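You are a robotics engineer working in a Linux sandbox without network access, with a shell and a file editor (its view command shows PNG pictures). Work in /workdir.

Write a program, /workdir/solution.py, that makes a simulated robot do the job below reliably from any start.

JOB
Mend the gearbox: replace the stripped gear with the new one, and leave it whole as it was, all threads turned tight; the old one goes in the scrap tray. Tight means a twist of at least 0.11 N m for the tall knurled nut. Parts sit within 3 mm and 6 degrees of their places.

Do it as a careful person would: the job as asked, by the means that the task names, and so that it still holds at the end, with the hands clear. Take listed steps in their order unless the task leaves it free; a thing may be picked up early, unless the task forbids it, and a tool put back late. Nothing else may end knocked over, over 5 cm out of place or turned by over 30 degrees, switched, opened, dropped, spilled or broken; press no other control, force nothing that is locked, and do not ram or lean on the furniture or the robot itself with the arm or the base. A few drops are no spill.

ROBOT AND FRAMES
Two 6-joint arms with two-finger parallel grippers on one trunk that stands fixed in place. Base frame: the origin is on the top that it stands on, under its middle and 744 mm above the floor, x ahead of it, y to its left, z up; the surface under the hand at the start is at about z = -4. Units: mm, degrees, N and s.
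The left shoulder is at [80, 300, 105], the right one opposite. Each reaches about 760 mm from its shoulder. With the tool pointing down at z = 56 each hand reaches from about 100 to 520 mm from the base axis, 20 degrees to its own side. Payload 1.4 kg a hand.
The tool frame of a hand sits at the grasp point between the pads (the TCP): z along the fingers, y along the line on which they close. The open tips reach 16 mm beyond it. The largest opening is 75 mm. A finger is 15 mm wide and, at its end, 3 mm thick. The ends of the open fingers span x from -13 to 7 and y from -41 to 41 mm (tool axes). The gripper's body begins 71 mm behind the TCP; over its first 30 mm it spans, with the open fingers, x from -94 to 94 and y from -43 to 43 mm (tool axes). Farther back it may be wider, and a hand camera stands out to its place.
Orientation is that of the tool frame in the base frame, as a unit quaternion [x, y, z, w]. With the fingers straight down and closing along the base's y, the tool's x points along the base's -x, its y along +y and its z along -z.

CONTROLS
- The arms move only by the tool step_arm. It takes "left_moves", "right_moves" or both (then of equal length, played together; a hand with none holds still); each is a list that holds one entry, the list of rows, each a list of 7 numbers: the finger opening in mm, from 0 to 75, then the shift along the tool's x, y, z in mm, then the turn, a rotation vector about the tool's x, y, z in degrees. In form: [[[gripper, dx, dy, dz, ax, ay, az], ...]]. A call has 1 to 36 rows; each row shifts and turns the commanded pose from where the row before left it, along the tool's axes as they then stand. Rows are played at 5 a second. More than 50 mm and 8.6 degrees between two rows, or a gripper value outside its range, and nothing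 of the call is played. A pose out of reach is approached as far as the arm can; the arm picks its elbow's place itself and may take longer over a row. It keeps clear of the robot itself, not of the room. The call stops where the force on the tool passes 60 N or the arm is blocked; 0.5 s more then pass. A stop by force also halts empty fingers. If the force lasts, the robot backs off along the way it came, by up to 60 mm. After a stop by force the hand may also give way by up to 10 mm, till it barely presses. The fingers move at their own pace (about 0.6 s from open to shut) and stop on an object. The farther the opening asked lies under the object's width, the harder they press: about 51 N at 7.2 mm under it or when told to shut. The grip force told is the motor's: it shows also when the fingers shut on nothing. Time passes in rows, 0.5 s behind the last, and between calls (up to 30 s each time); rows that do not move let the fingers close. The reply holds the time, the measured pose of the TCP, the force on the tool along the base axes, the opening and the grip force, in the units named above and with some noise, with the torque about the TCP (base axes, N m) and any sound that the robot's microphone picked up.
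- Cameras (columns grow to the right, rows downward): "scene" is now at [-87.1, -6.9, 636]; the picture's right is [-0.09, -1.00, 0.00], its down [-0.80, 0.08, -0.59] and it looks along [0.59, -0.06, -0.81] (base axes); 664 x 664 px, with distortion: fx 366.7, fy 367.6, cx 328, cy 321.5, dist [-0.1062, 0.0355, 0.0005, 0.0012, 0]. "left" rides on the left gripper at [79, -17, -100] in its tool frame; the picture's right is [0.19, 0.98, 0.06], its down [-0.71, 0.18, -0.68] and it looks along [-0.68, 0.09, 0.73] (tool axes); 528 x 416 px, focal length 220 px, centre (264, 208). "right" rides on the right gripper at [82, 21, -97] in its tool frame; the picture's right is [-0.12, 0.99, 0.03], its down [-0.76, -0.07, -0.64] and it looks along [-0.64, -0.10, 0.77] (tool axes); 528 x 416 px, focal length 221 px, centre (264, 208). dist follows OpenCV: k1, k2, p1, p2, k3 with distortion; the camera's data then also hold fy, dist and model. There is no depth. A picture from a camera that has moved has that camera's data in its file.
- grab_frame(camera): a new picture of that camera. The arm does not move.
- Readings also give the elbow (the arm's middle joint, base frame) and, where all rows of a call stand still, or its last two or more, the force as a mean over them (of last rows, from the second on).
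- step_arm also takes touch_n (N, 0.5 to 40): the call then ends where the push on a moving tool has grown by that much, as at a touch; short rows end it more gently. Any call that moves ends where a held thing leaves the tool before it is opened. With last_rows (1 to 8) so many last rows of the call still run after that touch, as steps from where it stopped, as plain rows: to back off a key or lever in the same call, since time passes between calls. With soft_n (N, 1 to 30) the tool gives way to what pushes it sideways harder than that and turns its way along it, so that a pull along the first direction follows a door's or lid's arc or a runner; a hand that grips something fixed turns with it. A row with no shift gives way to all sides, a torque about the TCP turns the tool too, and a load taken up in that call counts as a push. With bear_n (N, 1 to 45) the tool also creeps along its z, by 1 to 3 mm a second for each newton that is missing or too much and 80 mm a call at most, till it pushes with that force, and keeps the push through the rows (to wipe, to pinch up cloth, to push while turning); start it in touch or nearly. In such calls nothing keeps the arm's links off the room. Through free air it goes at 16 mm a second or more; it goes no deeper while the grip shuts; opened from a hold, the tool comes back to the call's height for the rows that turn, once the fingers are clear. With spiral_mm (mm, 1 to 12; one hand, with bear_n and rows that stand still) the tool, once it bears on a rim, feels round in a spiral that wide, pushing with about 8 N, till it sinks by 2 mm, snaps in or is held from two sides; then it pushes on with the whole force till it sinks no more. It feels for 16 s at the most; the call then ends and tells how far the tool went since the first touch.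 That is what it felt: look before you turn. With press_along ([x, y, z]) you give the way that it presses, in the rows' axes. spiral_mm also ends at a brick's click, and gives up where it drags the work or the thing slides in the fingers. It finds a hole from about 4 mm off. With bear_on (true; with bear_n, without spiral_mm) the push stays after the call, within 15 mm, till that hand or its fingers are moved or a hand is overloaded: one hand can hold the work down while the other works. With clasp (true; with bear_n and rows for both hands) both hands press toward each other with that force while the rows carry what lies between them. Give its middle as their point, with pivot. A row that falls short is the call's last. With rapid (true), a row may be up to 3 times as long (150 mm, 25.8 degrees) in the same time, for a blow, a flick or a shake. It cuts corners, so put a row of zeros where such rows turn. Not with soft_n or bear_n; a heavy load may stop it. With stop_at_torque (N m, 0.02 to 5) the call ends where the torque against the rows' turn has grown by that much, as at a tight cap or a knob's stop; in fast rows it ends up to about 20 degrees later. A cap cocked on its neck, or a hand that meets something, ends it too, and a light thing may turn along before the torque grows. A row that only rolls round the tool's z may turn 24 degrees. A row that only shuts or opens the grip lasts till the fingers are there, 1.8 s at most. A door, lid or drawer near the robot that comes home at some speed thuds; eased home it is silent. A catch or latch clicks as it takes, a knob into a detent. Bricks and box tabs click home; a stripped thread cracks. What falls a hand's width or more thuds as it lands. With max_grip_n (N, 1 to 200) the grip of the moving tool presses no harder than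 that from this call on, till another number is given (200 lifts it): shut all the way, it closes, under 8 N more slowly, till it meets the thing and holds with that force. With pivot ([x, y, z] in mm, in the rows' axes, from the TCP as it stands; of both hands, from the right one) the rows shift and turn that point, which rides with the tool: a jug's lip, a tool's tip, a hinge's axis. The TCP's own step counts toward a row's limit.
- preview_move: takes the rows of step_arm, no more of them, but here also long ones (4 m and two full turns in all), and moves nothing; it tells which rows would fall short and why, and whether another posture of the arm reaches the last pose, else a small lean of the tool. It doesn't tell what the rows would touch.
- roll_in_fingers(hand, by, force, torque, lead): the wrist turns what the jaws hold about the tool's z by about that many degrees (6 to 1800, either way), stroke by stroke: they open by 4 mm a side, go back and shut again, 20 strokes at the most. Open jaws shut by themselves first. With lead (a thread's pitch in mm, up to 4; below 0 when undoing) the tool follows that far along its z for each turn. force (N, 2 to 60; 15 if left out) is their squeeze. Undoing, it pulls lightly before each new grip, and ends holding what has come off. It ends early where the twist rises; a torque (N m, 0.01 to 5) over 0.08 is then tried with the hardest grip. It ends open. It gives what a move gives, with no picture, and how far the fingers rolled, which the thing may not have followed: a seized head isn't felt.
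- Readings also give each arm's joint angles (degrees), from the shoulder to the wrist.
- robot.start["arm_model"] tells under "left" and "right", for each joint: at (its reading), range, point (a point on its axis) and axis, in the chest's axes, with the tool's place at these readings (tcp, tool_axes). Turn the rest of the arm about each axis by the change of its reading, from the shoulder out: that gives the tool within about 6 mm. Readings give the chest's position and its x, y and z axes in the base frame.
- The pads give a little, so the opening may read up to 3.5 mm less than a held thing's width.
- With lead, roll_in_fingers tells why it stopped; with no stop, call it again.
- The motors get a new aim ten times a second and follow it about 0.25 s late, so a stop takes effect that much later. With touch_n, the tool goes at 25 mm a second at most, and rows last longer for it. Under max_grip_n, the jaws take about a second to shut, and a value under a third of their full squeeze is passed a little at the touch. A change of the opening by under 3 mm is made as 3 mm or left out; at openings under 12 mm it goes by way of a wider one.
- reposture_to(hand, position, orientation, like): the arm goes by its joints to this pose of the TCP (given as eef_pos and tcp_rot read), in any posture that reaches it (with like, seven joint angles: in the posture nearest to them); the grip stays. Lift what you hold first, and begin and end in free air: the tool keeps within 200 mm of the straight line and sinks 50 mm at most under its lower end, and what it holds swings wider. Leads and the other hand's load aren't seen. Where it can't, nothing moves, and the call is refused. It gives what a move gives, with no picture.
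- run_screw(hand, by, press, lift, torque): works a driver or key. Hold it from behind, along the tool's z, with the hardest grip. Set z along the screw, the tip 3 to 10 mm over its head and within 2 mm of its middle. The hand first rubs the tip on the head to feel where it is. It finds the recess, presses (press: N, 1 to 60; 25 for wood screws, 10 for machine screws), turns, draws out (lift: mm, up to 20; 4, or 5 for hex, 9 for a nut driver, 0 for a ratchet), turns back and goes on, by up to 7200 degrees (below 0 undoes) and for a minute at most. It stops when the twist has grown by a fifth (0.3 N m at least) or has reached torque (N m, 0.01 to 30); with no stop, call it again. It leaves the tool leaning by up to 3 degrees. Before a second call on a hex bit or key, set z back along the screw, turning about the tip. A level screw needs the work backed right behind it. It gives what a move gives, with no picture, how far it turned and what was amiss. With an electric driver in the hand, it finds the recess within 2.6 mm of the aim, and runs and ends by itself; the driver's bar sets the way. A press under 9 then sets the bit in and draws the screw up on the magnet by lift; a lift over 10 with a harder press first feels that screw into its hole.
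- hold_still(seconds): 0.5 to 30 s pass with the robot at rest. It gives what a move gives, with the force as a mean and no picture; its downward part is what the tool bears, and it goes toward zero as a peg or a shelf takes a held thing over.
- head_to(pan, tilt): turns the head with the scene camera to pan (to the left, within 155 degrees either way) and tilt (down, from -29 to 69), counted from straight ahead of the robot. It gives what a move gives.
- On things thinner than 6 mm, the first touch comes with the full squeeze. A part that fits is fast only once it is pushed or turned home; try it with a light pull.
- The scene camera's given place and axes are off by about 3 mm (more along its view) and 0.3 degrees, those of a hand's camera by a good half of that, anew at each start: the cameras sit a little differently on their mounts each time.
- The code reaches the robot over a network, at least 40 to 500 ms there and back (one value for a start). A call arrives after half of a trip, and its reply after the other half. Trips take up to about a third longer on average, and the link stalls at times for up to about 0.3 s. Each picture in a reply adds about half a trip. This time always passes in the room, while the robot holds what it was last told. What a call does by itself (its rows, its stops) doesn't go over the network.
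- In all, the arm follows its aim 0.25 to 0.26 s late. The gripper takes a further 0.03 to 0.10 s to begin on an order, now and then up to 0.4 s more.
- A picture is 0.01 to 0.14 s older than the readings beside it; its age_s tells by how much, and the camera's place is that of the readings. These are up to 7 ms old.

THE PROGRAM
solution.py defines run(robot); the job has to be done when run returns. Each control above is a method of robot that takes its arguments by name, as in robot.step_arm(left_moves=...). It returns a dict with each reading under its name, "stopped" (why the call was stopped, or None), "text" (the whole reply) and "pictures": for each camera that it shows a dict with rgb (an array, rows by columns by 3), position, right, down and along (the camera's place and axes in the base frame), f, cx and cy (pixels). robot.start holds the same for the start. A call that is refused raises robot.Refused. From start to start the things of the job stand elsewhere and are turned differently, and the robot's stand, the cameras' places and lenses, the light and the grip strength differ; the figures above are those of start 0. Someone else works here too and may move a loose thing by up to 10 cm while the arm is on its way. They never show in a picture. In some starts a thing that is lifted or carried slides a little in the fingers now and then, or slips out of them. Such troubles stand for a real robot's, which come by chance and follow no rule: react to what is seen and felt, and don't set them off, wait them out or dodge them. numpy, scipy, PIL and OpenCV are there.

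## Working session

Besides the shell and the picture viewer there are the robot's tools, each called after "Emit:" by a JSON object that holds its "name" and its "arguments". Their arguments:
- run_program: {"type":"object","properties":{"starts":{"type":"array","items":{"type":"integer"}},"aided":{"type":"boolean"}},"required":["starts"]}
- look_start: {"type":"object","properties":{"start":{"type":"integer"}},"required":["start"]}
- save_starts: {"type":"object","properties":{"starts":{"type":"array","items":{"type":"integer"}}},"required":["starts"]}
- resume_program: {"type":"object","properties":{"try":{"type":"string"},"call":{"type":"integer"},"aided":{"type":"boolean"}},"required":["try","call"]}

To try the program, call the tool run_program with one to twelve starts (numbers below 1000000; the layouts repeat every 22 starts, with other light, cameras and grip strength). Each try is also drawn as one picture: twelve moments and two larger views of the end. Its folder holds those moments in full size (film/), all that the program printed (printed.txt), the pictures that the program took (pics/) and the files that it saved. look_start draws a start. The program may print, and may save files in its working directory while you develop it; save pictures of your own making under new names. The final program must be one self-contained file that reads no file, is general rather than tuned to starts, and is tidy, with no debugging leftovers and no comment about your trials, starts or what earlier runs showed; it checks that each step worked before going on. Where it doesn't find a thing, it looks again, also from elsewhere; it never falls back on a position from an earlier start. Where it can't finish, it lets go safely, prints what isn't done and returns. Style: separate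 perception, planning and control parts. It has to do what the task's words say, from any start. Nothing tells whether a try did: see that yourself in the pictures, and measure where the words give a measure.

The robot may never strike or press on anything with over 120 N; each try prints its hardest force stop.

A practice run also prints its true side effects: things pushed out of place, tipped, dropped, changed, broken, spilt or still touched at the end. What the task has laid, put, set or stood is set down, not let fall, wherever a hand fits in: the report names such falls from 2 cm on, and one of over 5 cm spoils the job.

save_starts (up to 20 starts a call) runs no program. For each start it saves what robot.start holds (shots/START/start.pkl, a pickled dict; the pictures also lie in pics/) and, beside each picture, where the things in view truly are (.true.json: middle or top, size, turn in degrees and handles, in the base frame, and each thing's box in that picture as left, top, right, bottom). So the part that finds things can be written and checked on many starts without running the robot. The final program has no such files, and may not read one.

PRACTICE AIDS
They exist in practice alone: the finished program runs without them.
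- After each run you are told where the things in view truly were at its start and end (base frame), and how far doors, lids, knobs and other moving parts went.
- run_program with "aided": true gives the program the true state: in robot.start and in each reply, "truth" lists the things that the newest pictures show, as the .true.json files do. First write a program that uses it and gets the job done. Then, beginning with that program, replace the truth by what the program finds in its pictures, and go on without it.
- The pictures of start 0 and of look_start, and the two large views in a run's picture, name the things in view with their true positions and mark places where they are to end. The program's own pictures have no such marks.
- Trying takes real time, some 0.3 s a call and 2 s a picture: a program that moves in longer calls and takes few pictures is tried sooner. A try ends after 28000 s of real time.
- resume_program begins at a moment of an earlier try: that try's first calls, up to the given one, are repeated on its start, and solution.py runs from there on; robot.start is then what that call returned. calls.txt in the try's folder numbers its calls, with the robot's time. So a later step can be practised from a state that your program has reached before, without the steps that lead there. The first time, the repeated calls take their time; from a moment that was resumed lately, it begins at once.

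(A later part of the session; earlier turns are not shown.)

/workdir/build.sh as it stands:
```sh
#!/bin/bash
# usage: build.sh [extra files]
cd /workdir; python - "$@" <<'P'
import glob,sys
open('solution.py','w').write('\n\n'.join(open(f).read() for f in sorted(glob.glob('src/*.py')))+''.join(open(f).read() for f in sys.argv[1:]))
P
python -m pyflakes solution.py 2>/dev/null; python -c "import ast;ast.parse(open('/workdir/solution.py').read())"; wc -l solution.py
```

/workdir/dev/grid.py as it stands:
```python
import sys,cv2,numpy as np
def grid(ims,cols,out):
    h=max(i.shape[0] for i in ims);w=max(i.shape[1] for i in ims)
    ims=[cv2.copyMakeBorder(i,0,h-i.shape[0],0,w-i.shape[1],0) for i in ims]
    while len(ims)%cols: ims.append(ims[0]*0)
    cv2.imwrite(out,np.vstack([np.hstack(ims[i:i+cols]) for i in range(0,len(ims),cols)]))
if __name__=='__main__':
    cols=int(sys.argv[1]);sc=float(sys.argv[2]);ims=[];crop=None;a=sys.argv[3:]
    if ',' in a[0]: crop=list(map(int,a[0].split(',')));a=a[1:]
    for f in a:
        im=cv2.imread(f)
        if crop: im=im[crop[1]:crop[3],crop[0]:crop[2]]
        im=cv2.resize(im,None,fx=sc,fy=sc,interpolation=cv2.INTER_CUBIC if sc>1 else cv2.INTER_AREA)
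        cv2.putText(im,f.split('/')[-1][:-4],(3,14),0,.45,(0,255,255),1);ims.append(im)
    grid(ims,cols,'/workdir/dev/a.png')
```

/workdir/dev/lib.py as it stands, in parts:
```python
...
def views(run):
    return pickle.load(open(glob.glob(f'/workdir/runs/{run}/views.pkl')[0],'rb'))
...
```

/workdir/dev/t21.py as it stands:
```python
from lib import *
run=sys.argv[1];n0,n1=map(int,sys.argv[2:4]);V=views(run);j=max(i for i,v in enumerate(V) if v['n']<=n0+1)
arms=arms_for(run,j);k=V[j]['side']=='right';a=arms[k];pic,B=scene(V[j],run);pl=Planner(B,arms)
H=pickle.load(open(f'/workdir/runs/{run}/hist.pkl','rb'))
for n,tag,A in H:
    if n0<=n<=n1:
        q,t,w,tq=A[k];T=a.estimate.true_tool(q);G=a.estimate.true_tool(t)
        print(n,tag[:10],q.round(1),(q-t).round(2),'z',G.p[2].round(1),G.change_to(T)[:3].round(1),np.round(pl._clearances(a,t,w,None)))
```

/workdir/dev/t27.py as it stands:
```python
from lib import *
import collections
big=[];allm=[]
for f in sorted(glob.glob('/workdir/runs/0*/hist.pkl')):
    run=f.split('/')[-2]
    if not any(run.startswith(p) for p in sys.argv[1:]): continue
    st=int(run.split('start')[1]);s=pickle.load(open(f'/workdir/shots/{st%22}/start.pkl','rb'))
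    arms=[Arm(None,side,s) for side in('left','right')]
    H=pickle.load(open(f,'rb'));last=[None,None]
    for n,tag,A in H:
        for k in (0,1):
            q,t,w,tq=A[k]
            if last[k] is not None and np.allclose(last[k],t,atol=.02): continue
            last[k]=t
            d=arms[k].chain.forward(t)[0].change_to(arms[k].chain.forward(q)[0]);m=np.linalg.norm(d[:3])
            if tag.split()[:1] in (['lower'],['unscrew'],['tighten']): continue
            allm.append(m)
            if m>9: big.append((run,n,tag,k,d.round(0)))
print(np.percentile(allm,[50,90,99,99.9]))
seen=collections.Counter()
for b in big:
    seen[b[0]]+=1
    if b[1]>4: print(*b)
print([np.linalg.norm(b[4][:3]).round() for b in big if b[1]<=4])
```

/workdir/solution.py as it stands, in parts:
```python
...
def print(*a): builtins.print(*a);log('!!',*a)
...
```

Emit:
{"name": "run_program", "arguments": {"starts": [138,142,149,150,151,152,153,154,155,156,157,158], "aided": true}}

```text
start 138: the program ran to its end; ended at 1097 s after 848 calls; force stops 0; side effects: none; picture: runs/038_start138/film.png
truly, at the start (base frame, mm): new gear middle [240.0, -34.0, 8.0], turned 72.0 degrees; gearbox lid middle [321.0, 46.0, 77.0], turned -87.0 degrees; tall knurled nut middle [319.0, 92.0, 80.0], turned -87.0 degrees; tall knurled nut middle [323.0, 0.0, 80.0], turned 19.0 degrees; scrap top [427.0, -179.0, 0.0], turned -93.0 degrees; scrap tray middle [427.0, -179.0, 9.0], turned -93.0 degrees; gearbox leaflet middle [577.0, 192.0, 131.0], turned -91.0 degrees
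truly, at the end (base frame, mm): gearbox lid middle [321.0, 47.0, 77.0], turned -88.0 degrees; tall knurled nut middle [319.0, 92.0, 80.0], turned -5.0 degrees; tall knurled nut middle [323.0, 0.0, 80.0], turned 126.0 degrees; stripped gear middle [430.0, -179.0, 12.0], turned -110.0 degrees; scrap top [427.0, -179.0, 0.0], turned -93.0 degrees; scrap tray middle [427.0, -179.0, 9.0], turned -93.0 degrees; gearbox leaflet middle [577.0, 192.0, 131.0], turned -91.0 degrees
Trouble: the held thing left the tool.
Trouble: the held thing left the tool.
The inner nut is tight, at 0.37 N m.
The outer nut is tight, at 0.33 N m.
The gearbox is mended.

start 142: the program ran to its end; ended at 902 s after 765 calls; force stops 0; side effects: none; picture: runs/038_start142/film.png
truly, at the start (base frame, mm): new gear middle [17.0, 136.0, 9.0], turned 69.0 degrees; gearbox lid middle [252.0, 134.0, 76.0], turned -85.0 degrees; tall knurled nut middle [248.0, 178.0, 79.0], turned -85.0 degrees; tall knurled nut middle [255.0, 89.0, 80.0], turned 108.0 degrees; scrap top [326.0, -26.0, 2.0], turned -100.0 degrees; gearbox leaflet middle [575.0, 90.0, 136.0], turned -87.0 degrees; scrap tray middle [326.0, -26.0, 12.0], turned -100.0 degrees
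truly, at the end (base frame, mm): gearbox lid middle [251.0, 134.0, 76.0], turned -85.0 degrees; tall knurled nut middle [248.0, 178.0, 79.0], turned -111.0 degrees; tall knurled nut middle [255.0, 89.0, 79.0], turned -18.0 degrees; stripped gear middle [329.0, -25.0, 13.0], turned -99.0 degrees; scrap top [326.0, -26.0, 2.0], turned -100.0 degrees; scrap tray middle [326.0, -26.0, 12.0], turned -100.0 degrees; gearbox leaflet middle [575.0, 90.0, 136.0], turned -87.0 degrees
Trouble: the held thing left the tool.
Trouble: the held thing left the tool.
Trouble: the inner nut didn't meet the ground where it should.
The inner nut is tight, at 0.36 N m.
The outer nut is tight, at 0.25 N m.
The gearbox is mended.

start 149: the program ran to its end; ended at 1023 s after 771 calls; force stops 0; side effects: none; picture: runs/038_start149/film.png
truly, at the start (base frame, mm): new gear middle [172.0, -29.0, 4.0], turned 65.0 degrees; gearbox lid middle [304.0, 128.0, 73.0], turned -84.0 degrees; tall knurled nut middle [299.0, 175.0, 76.0], turned -84.0 degrees; tall knurled nut middle [309.0, 82.0, 76.0], turned -84.0 degrees; scrap top [387.0, -30.0, -4.0], turned 65.0 degrees; gearbox leaflet middle [602.0, 166.0, 126.0], turned -91.0 degrees; scrap tray middle [387.0, -30.0, 6.0], turned 65.0 degrees
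truly, at the end (base frame, mm): gearbox lid middle [303.0, 129.0, 73.0], turned -84.0 degrees; tall knurled nut middle [299.0, 175.0, 76.0], turned 138.0 degrees; tall knurled nut middle [309.0, 82.0, 76.0], turned 164.0 degrees; stripped gear middle [387.0, -27.0, 7.0], turned -116.0 degrees; scrap top [387.0, -30.0, -4.0], turned 65.0 degrees; scrap tray middle [387.0, -30.0, 6.0], turned 65.0 degrees; gearbox leaflet middle [602.0, 166.0, 126.0], turned -91.0 degrees
Trouble: the held thing left the tool.
The inner nut is tight, at 0.47 N m.
Trouble: the held thing left the tool.
The outer nut is tight, at 0.39 N m.
The gearbox is mended.

start 150: the program ran to its end; ended at 1060 s after 708 calls; force stops 0; side effects: none; picture: runs/038_start150/film.png
truly, at the start (base frame, mm): new gear middle [187.0, 34.0, 9.0], turned -142.0 degrees; gearbox lid middle [300.0, 90.0, 76.0], turned -93.0 degrees; tall knurled nut middle [302.0, 135.0, 81.0], turned 176.0 degrees; tall knurled nut middle [297.0, 45.0, 81.0], turned -135.0 degrees; scrap top [286.0, -58.0, 2.0], turned -94.0 degrees; scrap tray middle [286.0, -58.0, 12.0], turned -94.0 degrees; gearbox leaflet middle [545.0, 36.0, 133.0], turned -108.0 degrees
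truly, at the end (base frame, mm): gearbox lid middle [299.0, 89.0, 76.0], turned -94.0 degrees; tall knurled nut middle [302.0, 135.0, 79.0], turned -179.0 degrees; tall knurled nut middle [297.0, 45.0, 79.0], turned -160.0 degrees; stripped gear middle [288.0, -60.0, 13.0], turned -94.0 degrees; scrap top [286.0, -58.0, 2.0], turned -94.0 degrees; scrap tray middle [286.0, -58.0, 12.0], turned -94.0 degrees; gearbox leaflet middle [545.0, 36.0, 133.0], turned -108.0 degrees
Trouble: the held thing left the tool.
Trouble: the held thing left the tool.
The inner nut is tight, at 0.45 N m.
The outer nut is tight, at 0.38 N m.
The gearbox is mended.

start 151: the program ran to its end; ended at 803 s after 697 calls; force stops 0; side effects: none; picture: runs/038_start151/film.png
truly, at the start (base frame, mm): new gear middle [265.0, 194.0, 4.0], turned 51.0 degrees; gearbox lid middle [251.0, 45.0, 73.0], turned -129.0 degrees; tall knurled nut middle [280.0, 81.0, 77.0], turned -40.0 degrees; tall knurled nut middle [222.0, 10.0, 77.0], turned 72.0 degrees; scrap top [108.0, -126.0, -3.0], turned 82.0 degrees; scrap tray middle [108.0, -126.0, 7.0], turned 82.0 degrees; gearbox leaflet middle [491.0, -81.0, 128.0], turned -138.0 degrees
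truly, at the end (base frame, mm): gearbox lid middle [252.0, 46.0, 73.0], turned -129.0 degrees; tall knurled nut middle [280.0, 81.0, 76.0], turned -139.0 degrees; tall knurled nut middle [222.0, 10.0, 76.0], turned 101.0 degrees; stripped gear middle [112.0, -126.0, 8.0], turned -78.0 degrees; scrap top [108.0, -126.0, -3.0], turned 82.0 degrees; scrap tray middle [108.0, -126.0, 7.0], turned 82.0 degrees; gearbox leaflet middle [491.0, -81.0, 128.0], turned -138.0 degrees
Trouble: the held thing left the tool.
Trouble: the held thing left the tool.
The inner nut is tight, at 0.39 N m.
The outer nut is tight, at 0.36 N m.
The gearbox is mended.

start 152: the program ran to its end; ended at 1197 s after 879 calls; force stops 0; side effects: none; picture: runs/038_start152/film.png
truly, at the start (base frame, mm): new gear middle [414.0, 143.0, 7.0], turned -37.0 degrees; gearbox lid middle [314.0, 29.0, 78.0], turned -84.0 degrees; tall knurled nut middle [309.0, 76.0, 81.0], turned -84.0 degrees; tall knurled nut middle [319.0, -18.0, 81.0], turned -84.0 degrees; scrap top [434.0, -152.0, -1.0], turned -70.0 degrees; scrap tray middle [434.0, -152.0, 8.0], turned -70.0 degrees; gearbox leaflet middle [619.0, 103.0, 127.0], turned -79.0 degrees
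truly, at the end (base frame, mm): gearbox lid middle [314.0, 29.0, 78.0], turned -84.0 degrees; tall knurled nut middle [309.0, 76.0, 81.0], turned -72.0 degrees; tall knurled nut middle [319.0, -18.0, 81.0], turned 39.0 degrees; stripped gear middle [435.0, -154.0, 11.0], turned 0.0 degrees; scrap top [434.0, -152.0, -1.0], turned -70.0 degrees; scrap tray middle [434.0, -152.0, 8.0], turned -70.0 degrees
Trouble: the held thing left the tool.
Trouble: the held thing left the tool.
The inner nut is tight, at 0.29 N m.
The outer nut is tight, at 0.28 N m.
The gearbox is mended.

start 153: the program ran to its end; ended at 1405 s after 1074 calls; force stops 0; side effects: none; picture: runs/038_start153/film.png
truly, at the start (base frame, mm): new gear middle [230.0, -135.0, 2.0], turned -112.0 degrees; gearbox lid middle [280.0, 121.0, 69.0], turned -91.0 degrees; tall knurled nut middle [281.0, 166.0, 73.0], turned 14.0 degrees; tall knurled nut middle [280.0, 76.0, 73.0], turned 127.0 degrees; scrap top [318.0, -15.0, -6.0], turned 102.0 degrees; gearbox leaflet middle [518.0, 52.0, 117.0], turned -82.0 degrees; scrap tray middle [318.0, -15.0, 4.0], turned 102.0 degrees
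truly, at the end (base frame, mm): gearbox lid middle [281.0, 121.0, 69.0], turned -91.0 degrees; tall knurled nut middle [281.0, 166.0, 72.0], turned 33.0 degrees; tall knurled nut middle [280.0, 76.0, 72.0], turned 71.0 degrees; stripped gear middle [318.0, -13.0, 6.0], turned -128.0 degrees; scrap top [318.0, -15.0, -6.0], turned 102.0 degrees; scrap tray middle [318.0, -15.0, 4.0], turned 102.0 degrees; gearbox leaflet middle [518.0, 52.0, 117.0], turned -82.0 degrees
Trouble: the held thing left the tool.
Trouble: the left hand fell short of its aim.
Trouble: the held thing left the tool.
The inner nut is tight, at 0.23 N m.
Trouble: the outer nut isn't where it should be.
The outer nut is tight, at 0.19 N m.
The gearbox is mended.

start 154: the program ran to its end; ended at 863 s after 708 calls; force stops 0; side effects: none; picture: runs/038_start154/film.png
truly, at the start (base frame, mm): new gear middle [262.0, -15.0, 7.0], turned 78.0 degrees; gearbox lid middle [326.0, 124.0, 75.0], turned -96.0 degrees; tall knurled nut middle [332.0, 169.0, 78.0], turned -96.0 degrees; tall knurled nut middle [321.0, 79.0, 78.0], turned -96.0 degrees; scrap top [388.0, -29.0, 0.0], turned 103.0 degrees; scrap tray middle [388.0, -29.0, 9.0], turned 103.0 degrees; gearbox leaflet middle [614.0, 94.0, 124.0], turned -86.0 degrees
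truly, at the end (base frame, mm): gearbox lid middle [326.0, 124.0, 75.0], turned -97.0 degrees; tall knurled nut middle [332.0, 169.0, 78.0], turned -156.0 degrees; tall knurled nut middle [321.0, 79.0, 78.0], turned 107.0 degrees; stripped gear middle [391.0, -31.0, 11.0], turned 173.0 degrees; scrap top [388.0, -29.0, 0.0], turned 103.0 degrees; scrap tray middle [388.0, -29.0, 9.0], turned 103.0 degrees
Trouble: the held thing left the tool.
Trouble: the held thing left the tool.
The inner nut is tight, at 0.45 N m.
The outer nut is tight, at 0.51 N m.
The gearbox is mended.

start 155: the program ran to its end; ended at 1068 s after 909 calls; force stops 0; side effects: none; picture: runs/038_start155/film.png
truly, at the start (base frame, mm): new gear middle [214.0, -42.0, 9.0], turned 79.0 degrees; gearbox lid middle [325.0, 55.0, 80.0], turned -91.0 degrees; tall knurled nut middle [326.0, 102.0, 84.0], turned 52.0 degrees; tall knurled nut middle [324.0, 7.0, 84.0], turned 138.0 degrees; scrap top [380.0, -131.0, 1.0], turned -148.0 degrees; scrap tray middle [380.0, -131.0, 10.0], turned -148.0 degrees; gearbox leaflet middle [586.0, 149.0, 123.0], turned -93.0 degrees
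truly, at the end (base frame, mm): gearbox lid middle [326.0, 56.0, 80.0], turned -91.0 degrees; tall knurled nut middle [326.0, 102.0, 83.0], turned -126.0 degrees; tall knurled nut middle [324.0, 7.0, 83.0], turned -144.0 degrees; stripped gear middle [384.0, -133.0, 13.0], turned 132.0 degrees; scrap top [380.0, -131.0, 1.0], turned -148.0 degrees; scrap tray middle [380.0, -131.0, 10.0], turned -148.0 degrees; gearbox leaflet middle [586.0, 149.0, 123.0], turned -93.0 degrees
Trouble: the held thing left the tool.
Trouble: the held thing left the tool.
The inner nut is tight, at 0.45 N m.
The outer nut is tight, at 0.56 N m.
The gearbox is mended.

start 156: the program ran to its end; ended at 1100 s after 878 calls; force stops 0; side effects: none; picture: runs/038_start156/film.png
truly, at the start (base frame, mm): new gear middle [136.0, -21.0, 2.0], turned -174.0 degrees; gearbox lid middle [228.0, 48.0, 72.0], turned -85.0 degrees; tall knurled nut middle [225.0, 94.0, 75.0], turned -85.0 degrees; tall knurled nut middle [232.0, 1.0, 75.0], turned -85.0 degrees; scrap top [335.0, -157.0, -5.0], turned -85.0 degrees; scrap tray middle [335.0, -157.0, 4.0], turned -85.0 degrees; gearbox leaflet middle [513.0, 88.0, 130.0], turned -92.0 degrees
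truly, at the end (base frame, mm): gearbox lid middle [229.0, 48.0, 72.0], turned -86.0 degrees; tall knurled nut middle [225.0, 94.0, 75.0], turned -133.0 degrees; tall knurled nut middle [232.0, 1.0, 75.0], turned -157.0 degrees; stripped gear middle [336.0, -158.0, 6.0], turned -136.0 degrees; scrap top [335.0, -157.0, -5.0], turned -85.0 degrees; scrap tray middle [335.0, -157.0, 4.0], turned -85.0 degrees; gearbox leaflet middle [513.0, 88.0, 130.0], turned -92.0 degrees
Trouble: the held thing left the tool.
Trouble: the held thing left the tool.
The inner nut is tight, at 0.39 N m.
The outer nut is tight, at 0.66 N m.
The gearbox is mended.

start 157: the program ran to its end; ended at 1698 s after 1169 calls; force stops 0; side effects: none; picture: runs/038_start157/film.png
truly, at the start (base frame, mm): new gear middle [88.0, -98.0, 4.0], turned -69.0 degrees; gearbox lid middle [301.0, 47.0, 74.0], turned -83.0 degrees; tall knurled nut middle [295.0, 93.0, 76.0], turned -83.0 degrees; tall knurled nut middle [306.0, 1.0, 76.0], turned -83.0 degrees; scrap top [388.0, -82.0, -4.0], turned -11.0 degrees; gearbox leaflet middle [526.0, 232.0, 125.0], turned -87.0 degrees; scrap tray middle [388.0, -82.0, 6.0], turned -11.0 degrees
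truly, at the end (base frame, mm): gearbox lid middle [301.0, 46.0, 74.0], turned -83.0 degrees; tall knurled nut middle [295.0, 93.0, 76.0], turned -110.0 degrees; tall knurled nut middle [306.0, 1.0, 76.0], turned 122.0 degrees; stripped gear middle [387.0, -83.0, 8.0], turned 167.0 degrees; scrap top [388.0, -82.0, -4.0], turned -11.0 degrees; gearbox leaflet middle [526.0, 232.0, 125.0], turned -87.0 degrees; scrap tray middle [388.0, -82.0, 6.0], turned -11.0 degrees
Trouble: the held thing left the tool.
Trouble: the held thing left the tool.
The inner nut is tight, at 0.20 N m.
The outer nut is tight, at 0.19 N m.
The gearbox is mended.

start 158: the program ran to its end; ended at 918 s after 781 calls; force stops 0; side effects: none; picture: runs/038_start158/film.png
truly, at the start (base frame, mm): new gear middle [217.0, 112.0, 6.0], turned 177.0 degrees; gearbox lid middle [289.0, 142.0, 78.0], turned -87.0 degrees; tall knurled nut middle [287.0, 189.0, 82.0], turned 153.0 degrees; tall knurled nut middle [292.0, 94.0, 82.0], turned 94.0 degrees; scrap top [369.0, 4.0, -2.0], turned -163.0 degrees; gearbox leaflet middle [589.0, 135.0, 125.0], turned -88.0 degrees; scrap tray middle [369.0, 4.0, 8.0], turned -163.0 degrees
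truly, at the end (base frame, mm): gearbox lid middle [289.0, 142.0, 77.0], turned -87.0 degrees; tall knurled nut middle [287.0, 189.0, 80.0], turned -93.0 degrees; tall knurled nut middle [292.0, 94.0, 80.0], turned -145.0 degrees; stripped gear middle [370.0, 3.0, 10.0], turned -123.0 degrees; scrap top [369.0, 4.0, -2.0], turned -163.0 degrees; scrap tray middle [369.0, 4.0, 8.0], turned -163.0 degrees; gearbox leaflet middle [589.0, 135.0, 125.0], turned -88.0 degrees
Trouble: the held thing left the tool.
Trouble: the held thing left the tool.
The inner nut is tight, at 0.25 N m.
The outer nut is tight, at 0.28 N m.
The gearbox is mended.
```

```bash
cd /workdir/dev && python t27.py 038 | cut -c1-120; grep -v " look \|sight" ../runs/038_start142/log.txt | grep -B8 -A8 "Trouble.*ground" | cut -c1-170;  grep -v " look \|sight" ../runs/038_start153/log.txt | grep -B5 -A3 "Trouble.*short" | cut -c1-220
```

```text
[1.17 2.36 4.11 5.87]
[]
 427  515s    grasp right lean 63 world 27 roll 45 at [408.9 159.9   1.7] 
 430  519s    confirm inner nut moved [-0.7 -0.6  0.1  0.   0.  -0.8] 
 442  532s   take inner nut held [  4.7 150.3  20.1] tilt 90 | true-est [1.2 1.1 1.9] tilt 90 w 13.4 cpu 8.5
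 442  532s   park inner nut
 443  532s    parking [138.9  28.2  -2.5] tilt 20 roll -101 cpu 1.2
 445  540s    check_hold inner nut held [  98.1 -131.8   29.7] tilt 20 | true-est [-5.3  3.6  0.3] tilt 21 place [-15.   -0.   18.8] 
 448  543s     lower 11.8 
 449  544s     lower 12.4 
 449  544s  !! Trouble: the inner nut didn't meet the ground where it should.
 449  544s  recover
 451  546s  fit inner nut
 451  546s   find inner nut held [  96.4 -131.2   50.3] tilt 19 | true-est [-4.4  5.1  0.7] tilt 20 place [-15.   -0.   18.8] 
 451  546s   park inner nut
 455  546s    parking [108.9 -76.8  -2.5] tilt 20 roll -101 
 457  549s    check_hold inner nut held [ 200.2 -169.5   30.1] tilt 20 | true-est [-5.   6.2  0.9] tilt 21 place [-15.   -0.   18.8] 
 463  555s     lower 0.5 
 466  559s     _let_go inner nut lost [ 199.8 -172.2   15.2] tilt 19 | true-est [-2.5 10.7 -2.2] tilt 0 w 27.5 
 146  213s    take outer nut held [ 75.8 -53.7  19.1] tilt 91 | true-est [-0.8 -1.3 -0.1] tilt 90 w 13.9 
 147  213s    parking [193.1 -61.1  -3.7] tilt 10 roll -80 
 149  219s    check_hold outer nut held [177.5 -82.   29.8] tilt 10 | true-est [-2.   1.8 -2.8] tilt 9 place [-14.    0.   22.1] 
 154  224s     lower 7.4 
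 155  226s        > left hand out of reach, approached as far as the arm can: row 2 (row 2: the arm would meet the robot's body; short by 3.0 mm and 0.0 degrees)
 155  226s  !! Trouble: the left hand fell short of its aim.
 155  226s  recover
 157  228s  take_off outer nut
 157  228s   find outer nut held [176.2 -80.   37.9] tilt 10 | true-est [-1.8  1.7 -3.9] tilt 9 place [-14.    0.   22.1] 
```

```bash
cd /workdir/dev && python t21.py 038_start142 443 451; python t21.py 038_start153 148 157; python - <<'E'
from lib import *
ims=[]
for run,n in (('038_start142',445),('038_start153',149)):
    V=views(run);ims+=[cv2.imdecode(v['rgb'],1)[...,::-1] for v in V if v['n']==n]
grid(ims,2,'a.png')
E
```

```text
443 parking in [ 48.   60.7  34.   65.4  68.7 -40.9] [-0.01 -0.09  0.35  0.04 -0.25  0.05] z 26.5 [-1.4 -0.6 -0.9] [ 3. 23. 40.]
444 park inner [ 51.1  26.2 109.1  56.6  47.3  73.9] [ 0.02 -0.24  0.1  -0.11  0.42  0.53] z 37.7 [ 0.5 -0.2 -0.2] [14. 10. 40.]
445 check_hold [ 51.1  26.2 109.1  56.6  47.3  73.9] [ 0.02 -0.24  0.1  -0.11  0.42  0.53] z 37.7 [ 0.5 -0.2 -0.2] [14. 10. 40.]
446 _stand inn [ 51.   26.9 109.3  56.1  46.9  73.2] [ 0.09 -0.06 -0.07  0.2   0.03 -0.2 ] z 33.7 [-0.6 -0.1  0.6] [13. 10. 40.]
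447 lower  [ 51.   27.  109.3  55.7  46.8  73.1] [ 0.1  -0.31 -0.26  0.42 -0.08 -0.23] z 30.7 [-0.3  0.5  2.8] [10.  8. 40.]
448 lower  [ 50.8  26.9 109.5  55.1  46.5  73.3] [-0.16 -0.75 -0.28  0.43 -0.44 -0.06] z 27.7 [1.2 1.4 5.8] [ 7.  6. 40.]
449 lower  [ 50.8  27.2 109.3  55.4  46.   73. ] [-0.07 -0.82 -0.77  1.27 -0.94 -0.4 ] z 24.7 [0.4 2.3 9.4] [ 5.  5. 40.]
450 recover  [ 50.8  27.  109.4  55.6  45.9  73. ] [ 0.02 -0.22  0.16  0.19 -0.04  0.08] z 34.1 [-0.8 -0.7  0.9] [13. 10. 40.]
451 recover  [ 50.6  24.5 107.1  60.5  46.1  72.6] [-0.15  0.19  0.07  0.03  0.14 -0.32] z 59.1 [ 0.5 -1.1 -1.5] [32. 11. 40.]
148 park outer [ 91.   48.4  73.2  79.4 126.4 -52.4] [ 0.13  0.19 -0.7   0.35 -0.37  0.51] z 37.8 [-1.8 -1.3  0.5] [31. 30.  6.]
149 check_hold [ 91.   48.4  73.2  79.4 126.4 -52.4] [ 0.13  0.19 -0.7   0.35 -0.37  0.51] z 37.8 [-1.8 -1.3  0.5] [31. 30.  6.]
150 _stand out [ 90.7  48.6  74.1  78.5 126.5 -52.9] [ 0.12  0.08 -0.13  0.14 -0.24 -0.01] z 33.8 [-1.2 -0.1 -0.4] [27. 26.  7.]
151 _stand out [ 90.6  48.6  74.1  78.5 126.5 -52.8] [-0.04  0.13 -0.14  0.1  -0.22  0.11] z 33.8 [-0.2  0.2 -0.7] [27. 26.  7.]
152 lower  [ 90.8  48.5  74.9  77.5 126.6 -53. ] [-0.01 -0.22  0.38 -0.41 -0.13 -0.08] z 30.8 [-0.1  0.3 -0.6] [24. 23.  6.]
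153 lower  [ 90.7  48.6  74.7  77.6 126.6 -53. ] [-0.21 -0.37 -0.06  0.26 -0.17 -0.03] z 27.8 [1.  0.6 2.4] [21. 20.  5.]
154 lower  [ 90.7  48.4  75.2  76.9 126.6 -53. ] [ 0.05 -0.87  0.2  -0.01 -0.13 -0.08] z 24.8 [-0.5 -0.3  4.4] [18. 17.  6.]
155 lower  [ 90.7  48.5  75.2  76.9 126.7 -53. ] [-0.12 -1.07 -0.07  0.54 -0.03 -0.08] z 21.8 [ 0.7 -0.   7.4] [15. 14.  4.]
156 recover  [ 90.7  48.5  75.2  76.9 126.7 -53. ] [0. 0. 0. 0. 0. 0.] z 29.2 [0. 0. 0.] [23. 21.  6.]
157 recover  [ 90.6  47.4  73.2  80.3 126.8 -53. ] [-0.14  0.89  0.49 -1.02  0.05  0.02] z 54.2 [ 1.   0.2 -8.1] [40. 40. 10.]
```

View /workdir/dev/a.png

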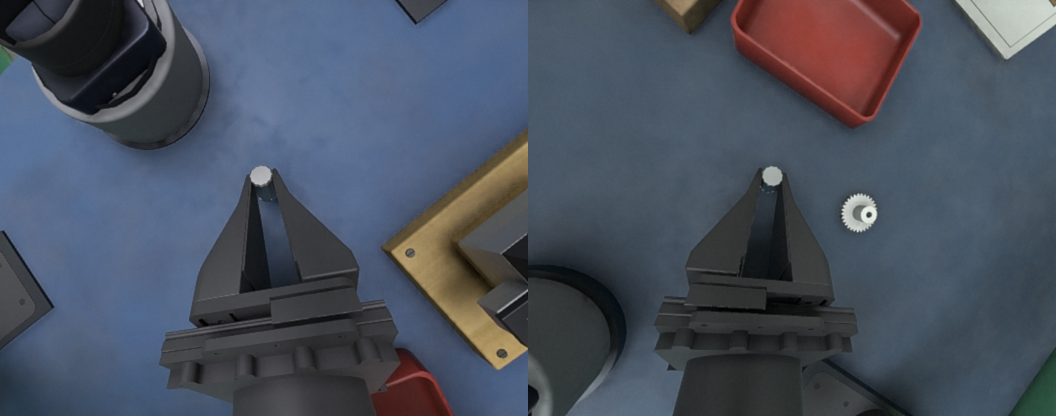

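```bash
cd /workdir && ./build.sh && awk 'length>100' solution.py; python - <<'E'
import ast,re,collections
s=open('solution.py').read();t=ast.parse(s)
names=[n.name for n in ast.walk(t) if isinstance(n,(ast.FunctionDef,ast.ClassDef))]
names+=[x.id for n in t.body if isinstance(n,ast.Assign) for tg in n.targets for x in ast.walk(tg) if isinstance(x,ast.Name)]
names+=[a.asname or a.name for n in t.body if isinstance(n,(ast.Import,ast.ImportFrom)) for a in n.names]
c=collections.Counter(re.findall(r'\w+',s));print('unused',[n for n in set(names) if c[n]<2 and not n.startswith('__')])
print([l for l in s.splitlines() if re.search(r'open\(|truth|pickle|debug|trial|\bstart \d|earlier run|imwrite|TODO',l)])
E
sed -n 1,32p solution.py; cp solution.py bak/solution_039.py
```

```text
2300 solution.py
unused []
[]
from contextlib import suppress
from functools import cached_property, lru_cache, partial
from itertools import product, takewhile

import cv2
import numpy as np
from scipy import ndimage
from scipy.spatial.transform import Rotation

# =====================================================================================
# Geometry
# =====================================================================================

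X, Y, Z = np.eye(3)


def unit(v):
    v = np.asarray(v, float)
    return v / np.maximum(np.linalg.norm(v, axis=-1, keepdims=True), 1e-12)


def wrap(angle, period=360.0):
    return (angle + period / 2) % period - period / 2


def turn(degrees):
    """Rotation matrix of a rotation vector in degrees."""
    return cv2.Rodrigues(np.radians(np.asarray(degrees, float)))[0]


def turn_vector(matrix):
    return Rotation.from_matrix(matrix).as_rotvec(degrees=True)
```

Emit:
{"name": "run_program", "arguments": {"starts": [159,160,161,162,163,164,165,166,167,168,169,170]}}

```text
start 159: the program ran to its end; ended at 953 s after 672 calls; force stops 0; side effects: none; picture: runs/039_start159/film.png
truly, at the start (base frame, mm): new gear middle [225.0, 32.0, 11.0], turned 131.0 degrees; gearbox lid middle [274.0, 107.0, 77.0], turned -91.0 degrees; tall knurled nut middle [275.0, 151.0, 81.0], turned 70.0 degrees; tall knurled nut middle [273.0, 62.0, 80.0], turned -91.0 degrees; scrap top [359.0, -94.0, 3.0], turned -88.0 degrees; gearbox leaflet middle [567.0, 239.0, 131.0], turned -95.0 degrees; scrap tray middle [359.0, -94.0, 13.0], turned -88.0 degrees
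truly, at the end (base frame, mm): gearbox lid middle [275.0, 106.0, 77.0], turned -91.0 degrees; tall knurled nut middle [275.0, 151.0, 80.0], turned 167.0 degrees; tall knurled nut middle [273.0, 62.0, 80.0], turned 89.0 degrees; stripped gear middle [361.0, -97.0, 15.0], turned 142.0 degrees; scrap top [359.0, -94.0, 3.0], turned -88.0 degrees; scrap tray middle [359.0, -94.0, 13.0], turned -88.0 degrees; gearbox leaflet middle [567.0, 239.0, 131.0], turned -95.0 degrees
The inner nut is tight, at 0.47 N m.
The outer nut is tight, at 0.39 N m.
The gearbox is mended.

start 160: the program ran to its end; ended at 717 s after 659 calls; force stops 0; side effects: none; picture: runs/039_start160/film.png
truly, at the start (base frame, mm): new gear middle [240.0, -34.0, 8.0], turned 72.0 degrees; gearbox lid middle [321.0, 46.0, 77.0], turned -87.0 degrees; tall knurled nut middle [319.0, 92.0, 80.0], turned -87.0 degrees; tall knurled nut middle [323.0, 0.0, 80.0], turned 19.0 degrees; scrap top [427.0, -179.0, 0.0], turned -93.0 degrees; scrap tray middle [427.0, -179.0, 9.0], turned -93.0 degrees; gearbox leaflet middle [577.0, 192.0, 131.0], turned -91.0 degrees
truly, at the end (base frame, mm): gearbox lid middle [321.0, 46.0, 77.0], turned -87.0 degrees; tall knurled nut middle [319.0, 92.0, 80.0], turned -72.0 degrees; tall knurled nut middle [323.0, 0.0, 80.0], turned -139.0 degrees; stripped gear middle [430.0, -181.0, 12.0], turned -113.0 degrees; scrap top [427.0, -179.0, 0.0], turned -93.0 degrees; scrap tray middle [427.0, -179.0, 9.0], turned -93.0 degrees; gearbox leaflet middle [577.0, 192.0, 131.0], turned -91.0 degrees
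The inner nut is tight, at 0.46 N m.
The outer nut is tight, at 0.41 N m.
The gearbox is mended.

start 161: the program ran to its end; ended at 962 s after 711 calls; force stops 0; side effects: none; picture: runs/039_start161/film.png
truly, at the start (base frame, mm): new gear middle [367.0, 88.0, 5.0], turned 80.0 degrees; gearbox lid middle [269.0, 116.0, 76.0], turned -91.0 degrees; tall knurled nut middle [270.0, 163.0, 79.0], turned -91.0 degrees; tall knurled nut middle [267.0, 68.0, 79.0], turned -91.0 degrees; scrap top [369.0, -94.0, -3.0], turned -91.0 degrees; scrap tray middle [369.0, -94.0, 6.0], turned -91.0 degrees; gearbox leaflet middle [557.0, 73.0, 127.0], turned -98.0 degrees
truly, at the end (base frame, mm): gearbox lid middle [268.0, 115.0, 76.0], turned -92.0 degrees; tall knurled nut middle [270.0, 163.0, 79.0], turned 16.0 degrees; tall knurled nut middle [267.0, 68.0, 79.0], turned 119.0 degrees; stripped gear middle [371.0, -92.0, 8.0], turned 170.0 degrees; scrap top [369.0, -94.0, -3.0], turned -91.0 degrees; scrap tray middle [369.0, -94.0, 6.0], turned -91.0 degrees; gearbox leaflet middle [557.0, 73.0, 127.0], turned -98.0 degrees
The inner nut is tight, at 0.40 N m.
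The outer nut is tight, at 0.33 N m.
The gearbox is mended.

start 162: the program ran to its end; ended at 940 s after 804 calls; force stops 0; side effects: none; picture: runs/039_start162/film.png
truly, at the start (base frame, mm): new gear middle [172.0, -117.0, 2.0], turned -82.0 degrees; gearbox lid middle [255.0, 15.0, 72.0], turned -94.0 degrees; tall knurled nut middle [258.0, 62.0, 75.0], turned -94.0 degrees; tall knurled nut middle [251.0, -31.0, 76.0], turned -153.0 degrees; scrap top [290.0, -179.0, -6.0], turned 18.0 degrees; scrap tray middle [290.0, -179.0, 4.0], turned 18.0 degrees; gearbox leaflet middle [522.0, -49.0, 118.0], turned -103.0 degrees
truly, at the end (base frame, mm): gearbox lid middle [255.0, 15.0, 72.0], turned -94.0 degrees; tall knurled nut middle [258.0, 62.0, 75.0], turned -122.0 degrees; tall knurled nut middle [251.0, -31.0, 75.0], turned 76.0 degrees; stripped gear middle [292.0, -179.0, 6.0], turned 138.0 degrees; scrap top [291.0, -180.0, -6.0], turned 19.0 degrees; scrap tray middle [291.0, -180.0, 4.0], turned 19.0 degrees; gearbox leaflet middle [522.0, -49.0, 118.0], turned -103.0 degrees
Trouble: the left hand stopped: stopped in row 5 (left hand): the held thing left the tool; the commanded pose is now the measured one.
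The inner nut is tight, at 0.28 N m.
The outer nut is tight, at 0.23 N m.
The gearbox is mended.

start 163: the program ran to its end; ended at 1114 s after 778 calls; force stops 0; side effects: none; picture: runs/039_start163/film.png
truly, at the start (base frame, mm): new gear middle [225.0, -4.0, 8.0], turned 69.0 degrees; gearbox lid middle [310.0, 70.0, 75.0], turned -96.0 degrees; tall knurled nut middle [315.0, 115.0, 78.0], turned 63.0 degrees; tall knurled nut middle [305.0, 25.0, 78.0], turned -96.0 degrees; scrap top [339.0, -98.0, 0.0], turned 87.0 degrees; scrap tray middle [339.0, -98.0, 10.0], turned 87.0 degrees; gearbox leaflet middle [567.0, 15.0, 134.0], turned -92.0 degrees
truly, at the end (base frame, mm): gearbox lid middle [309.0, 71.0, 75.0], turned -97.0 degrees; tall knurled nut middle [315.0, 115.0, 78.0], turned -63.0 degrees; tall knurled nut middle [305.0, 25.0, 78.0], turned 126.0 degrees; stripped gear middle [339.0, -98.0, 11.0], turned -34.0 degrees; scrap top [339.0, -98.0, 0.0], turned 87.0 degrees; scrap tray middle [339.0, -98.0, 10.0], turned 87.0 degrees
The inner nut is tight, at 0.21 N m.
The outer nut is tight, at 0.24 N m.
The gearbox is mended.

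start 164: the program ran to its end; ended at 845 s after 608 calls; force stops 0; side effects: none; picture: runs/039_start164/film.png
truly, at the start (base frame, mm): new gear middle [17.0, 136.0, 9.0], turned 69.0 degrees; gearbox lid middle [252.0, 134.0, 76.0], turned -85.0 degrees; tall knurled nut middle [248.0, 178.0, 79.0], turned -85.0 degrees; tall knurled nut middle [255.0, 89.0, 80.0], turned 108.0 degrees; scrap top [326.0, -26.0, 2.0], turned -100.0 degrees; gearbox leaflet middle [575.0, 90.0, 136.0], turned -87.0 degrees; scrap tray middle [326.0, -26.0, 12.0], turned -100.0 degrees
truly, at the end (base frame, mm): gearbox lid middle [252.0, 135.0, 76.0], turned -86.0 degrees; tall knurled nut middle [248.0, 178.0, 79.0], turned -92.0 degrees; tall knurled nut middle [255.0, 89.0, 79.0], turned -48.0 degrees; stripped gear middle [327.0, -25.0, 13.0], turned -101.0 degrees; scrap top [326.0, -26.0, 2.0], turned -100.0 degrees; scrap tray middle [326.0, -26.0, 12.0], turned -100.0 degrees; gearbox leaflet middle [575.0, 90.0, 136.0], turned -87.0 degrees
Trouble: the left hand stopped: stopped in row 22 (left hand): the held thing left the tool; the commanded pose is now the measured one.
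The inner nut is tight, at 0.41 N m.
The outer nut is tight, at 0.46 N m.
The gearbox is mended.

start 165: the program ran to its end; ended at 894 s after 683 calls; force stops 0; side effects: none; picture: runs/039_start165/film.png
truly, at the start (base frame, mm): new gear middle [209.0, 88.0, 10.0], turned 0.0 degrees; gearbox lid middle [332.0, 87.0, 79.0], turned -94.0 degrees; tall knurled nut middle [335.0, 134.0, 82.0], turned -94.0 degrees; tall knurled nut middle [329.0, 41.0, 84.0], turned 109.0 degrees; scrap top [330.0, -128.0, 2.0], turned -133.0 degrees; scrap tray middle [330.0, -128.0, 12.0], turned -133.0 degrees; gearbox leaflet middle [604.0, -26.0, 135.0], turned -88.0 degrees
truly, at the end (base frame, mm): gearbox lid middle [332.0, 88.0, 79.0], turned -94.0 degrees; tall knurled nut middle [335.0, 134.0, 82.0], turned 45.0 degrees; tall knurled nut middle [329.0, 41.0, 82.0], turned 149.0 degrees; stripped gear middle [330.0, -127.0, 14.0], turned -14.0 degrees; scrap top [330.0, -128.0, 2.0], turned -133.0 degrees; scrap tray middle [330.0, -128.0, 12.0], turned -133.0 degrees
The inner nut is tight, at 0.25 N m.
The outer nut is tight, at 0.28 N m.
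The gearbox is mended.

start 166: the program ran to its end; ended at 983 s after 658 calls; force stops 0; side effects: none; picture: runs/039_start166/film.png
truly, at the start (base frame, mm): new gear middle [155.0, -85.0, 7.0], turned -167.0 degrees; gearbox lid middle [321.0, 111.0, 75.0], turned -89.0 degrees; tall knurled nut middle [320.0, 157.0, 78.0], turned -89.0 degrees; tall knurled nut middle [321.0, 66.0, 78.0], turned 13.0 degrees; scrap top [418.0, -108.0, -1.0], turned -88.0 degrees; scrap tray middle [418.0, -108.0, 9.0], turned -88.0 degrees; gearbox leaflet middle [601.0, 163.0, 122.0], turned -84.0 degrees
truly, at the end (base frame, mm): gearbox lid middle [321.0, 112.0, 75.0], turned -89.0 degrees; tall knurled nut middle [320.0, 157.0, 78.0], turned -169.0 degrees; tall knurled nut middle [321.0, 66.0, 78.0], turned -95.0 degrees; stripped gear middle [419.0, -110.0, 11.0], turned -139.0 degrees; scrap top [419.0, -108.0, -1.0], turned -88.0 degrees; scrap tray middle [419.0, -108.0, 9.0], turned -88.0 degrees; gearbox leaflet middle [601.0, 163.0, 122.0], turned -84.0 degrees
The inner nut is tight, at 0.21 N m.
The outer nut is tight, at 0.29 N m.
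The gearbox is mended.

start 167: the program ran to its end; ended at 733 s after 638 calls; force stops 0; side effects: none; picture: runs/039_start167/film.png
truly, at the start (base frame, mm): new gear middle [134.0, 24.0, 3.0], turned -22.0 degrees; gearbox lid middle [295.0, 27.0, 75.0], turned -87.0 degrees; tall knurled nut middle [293.0, 74.0, 79.0], turned 7.0 degrees; tall knurled nut middle [298.0, -21.0, 78.0], turned 174.0 degrees; scrap top [379.0, -154.0, -5.0], turned -70.0 degrees; scrap tray middle [379.0, -154.0, 4.0], turned -70.0 degrees; gearbox leaflet middle [612.0, -4.0, 122.0], turned -84.0 degrees
truly, at the end (base frame, mm): gearbox lid middle [295.0, 26.0, 75.0], turned -88.0 degrees; tall knurled nut middle [293.0, 74.0, 78.0], turned 93.0 degrees; tall knurled nut middle [298.0, -21.0, 78.0], turned -10.0 degrees; stripped gear middle [381.0, -155.0, 7.0], turned -59.0 degrees; scrap top [379.0, -154.0, -5.0], turned -70.0 degrees; scrap tray middle [379.0, -154.0, 4.0], turned -70.0 degrees
The inner nut is tight, at 0.39 N m.
The outer nut is tight, at 0.63 N m.
The gearbox is mended.

start 168: the program ran to its end; ended at 708 s after 609 calls; force stops 0; side effects: none; picture: runs/039_start168/film.png
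truly, at the start (base frame, mm): new gear middle [103.0, -8.0, 7.0], turned 141.0 degrees; gearbox lid middle [212.0, 54.0, 76.0], turned -96.0 degrees; tall knurled nut middle [217.0, 99.0, 80.0], turned -14.0 degrees; tall knurled nut middle [208.0, 8.0, 80.0], turned 177.0 degrees; scrap top [271.0, -84.0, -1.0], turned 92.0 degrees; scrap tray middle [271.0, -84.0, 9.0], turned 92.0 degrees; gearbox leaflet middle [458.0, -70.0, 119.0], turned -98.0 degrees
truly, at the end (base frame, mm): gearbox lid middle [213.0, 54.0, 76.0], turned -96.0 degrees; tall knurled nut middle [217.0, 99.0, 79.0], turned -164.0 degrees; tall knurled nut middle [208.0, 8.0, 79.0], turned -89.0 degrees; stripped gear middle [272.0, -84.0, 11.0], turned -138.0 degrees; scrap top [271.0, -84.0, -1.0], turned 92.0 degrees; scrap tray middle [271.0, -84.0, 9.0], turned 92.0 degrees; gearbox leaflet middle [458.0, -70.0, 119.0], turned -98.0 degrees
The inner nut is tight, at 0.37 N m.
The outer nut is tight, at 0.50 N m.
The gearbox is mended.

start 169: the program ran to its end; ended at 917 s after 718 calls; force stops 0; side effects: none; picture: runs/039_start169/film.png
truly, at the start (base frame, mm): new gear middle [167.0, -6.0, 8.0], turned -28.0 degrees; gearbox lid middle [232.0, 113.0, 80.0], turned -85.0 degrees; tall knurled nut middle [228.0, 161.0, 82.0], turned -85.0 degrees; tall knurled nut middle [237.0, 66.0, 82.0], turned -85.0 degrees; scrap top [305.0, -20.0, 0.0], turned -82.0 degrees; gearbox leaflet middle [507.0, 102.0, 125.0], turned -93.0 degrees; scrap tray middle [305.0, -20.0, 9.0], turned -82.0 degrees
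truly, at the end (base frame, mm): gearbox lid middle [232.0, 114.0, 79.0], turned -85.0 degrees; tall knurled nut middle [228.0, 161.0, 82.0], turned -126.0 degrees; tall knurled nut middle [237.0, 66.0, 82.0], turned -155.0 degrees; stripped gear middle [308.0, -21.0, 12.0], turned -133.0 degrees; scrap top [305.0, -20.0, 0.0], turned -82.0 degrees; gearbox leaflet middle [507.0, 102.0, 125.0], turned -93.0 degrees; scrap tray middle [305.0, -20.0, 9.0], turned -82.0 degrees
The inner nut is tight, at 0.25 N m.
The outer nut is tight, at 0.25 N m.
The gearbox is mended.

start 170: the program ran to its end; ended at 915 s after 672 calls; force stops 0; side effects: none; picture: runs/039_start170/film.png
truly, at the start (base frame, mm): new gear middle [180.0, 75.0, 6.0], turned -126.0 degrees; gearbox lid middle [267.0, 126.0, 78.0], turned -85.0 degrees; tall knurled nut middle [262.0, 174.0, 81.0], turned 38.0 degrees; tall knurled nut middle [271.0, 79.0, 81.0], turned -85.0 degrees; scrap top [272.0, -48.0, -2.0], turned -98.0 degrees; gearbox leaflet middle [537.0, 199.0, 118.0], turned -93.0 degrees; scrap tray middle [272.0, -48.0, 8.0], turned -98.0 degrees
truly, at the end (base frame, mm): gearbox lid middle [267.0, 126.0, 78.0], turned -85.0 degrees; tall knurled nut middle [262.0, 174.0, 81.0], turned -174.0 degrees; tall knurled nut middle [271.0, 79.0, 81.0], turned -42.0 degrees; stripped gear middle [273.0, -47.0, 10.0], turned -98.0 degrees; scrap top [272.0, -48.0, -2.0], turned -98.0 degrees; gearbox leaflet middle [537.0, 199.0, 118.0], turned -93.0 degrees; scrap tray middle [272.0, -48.0, 8.0], turned -98.0 degrees
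The inner nut is tight, at 0.58 N m.
The outer nut is tight, at 0.54 N m.
The gearbox is mended.
```

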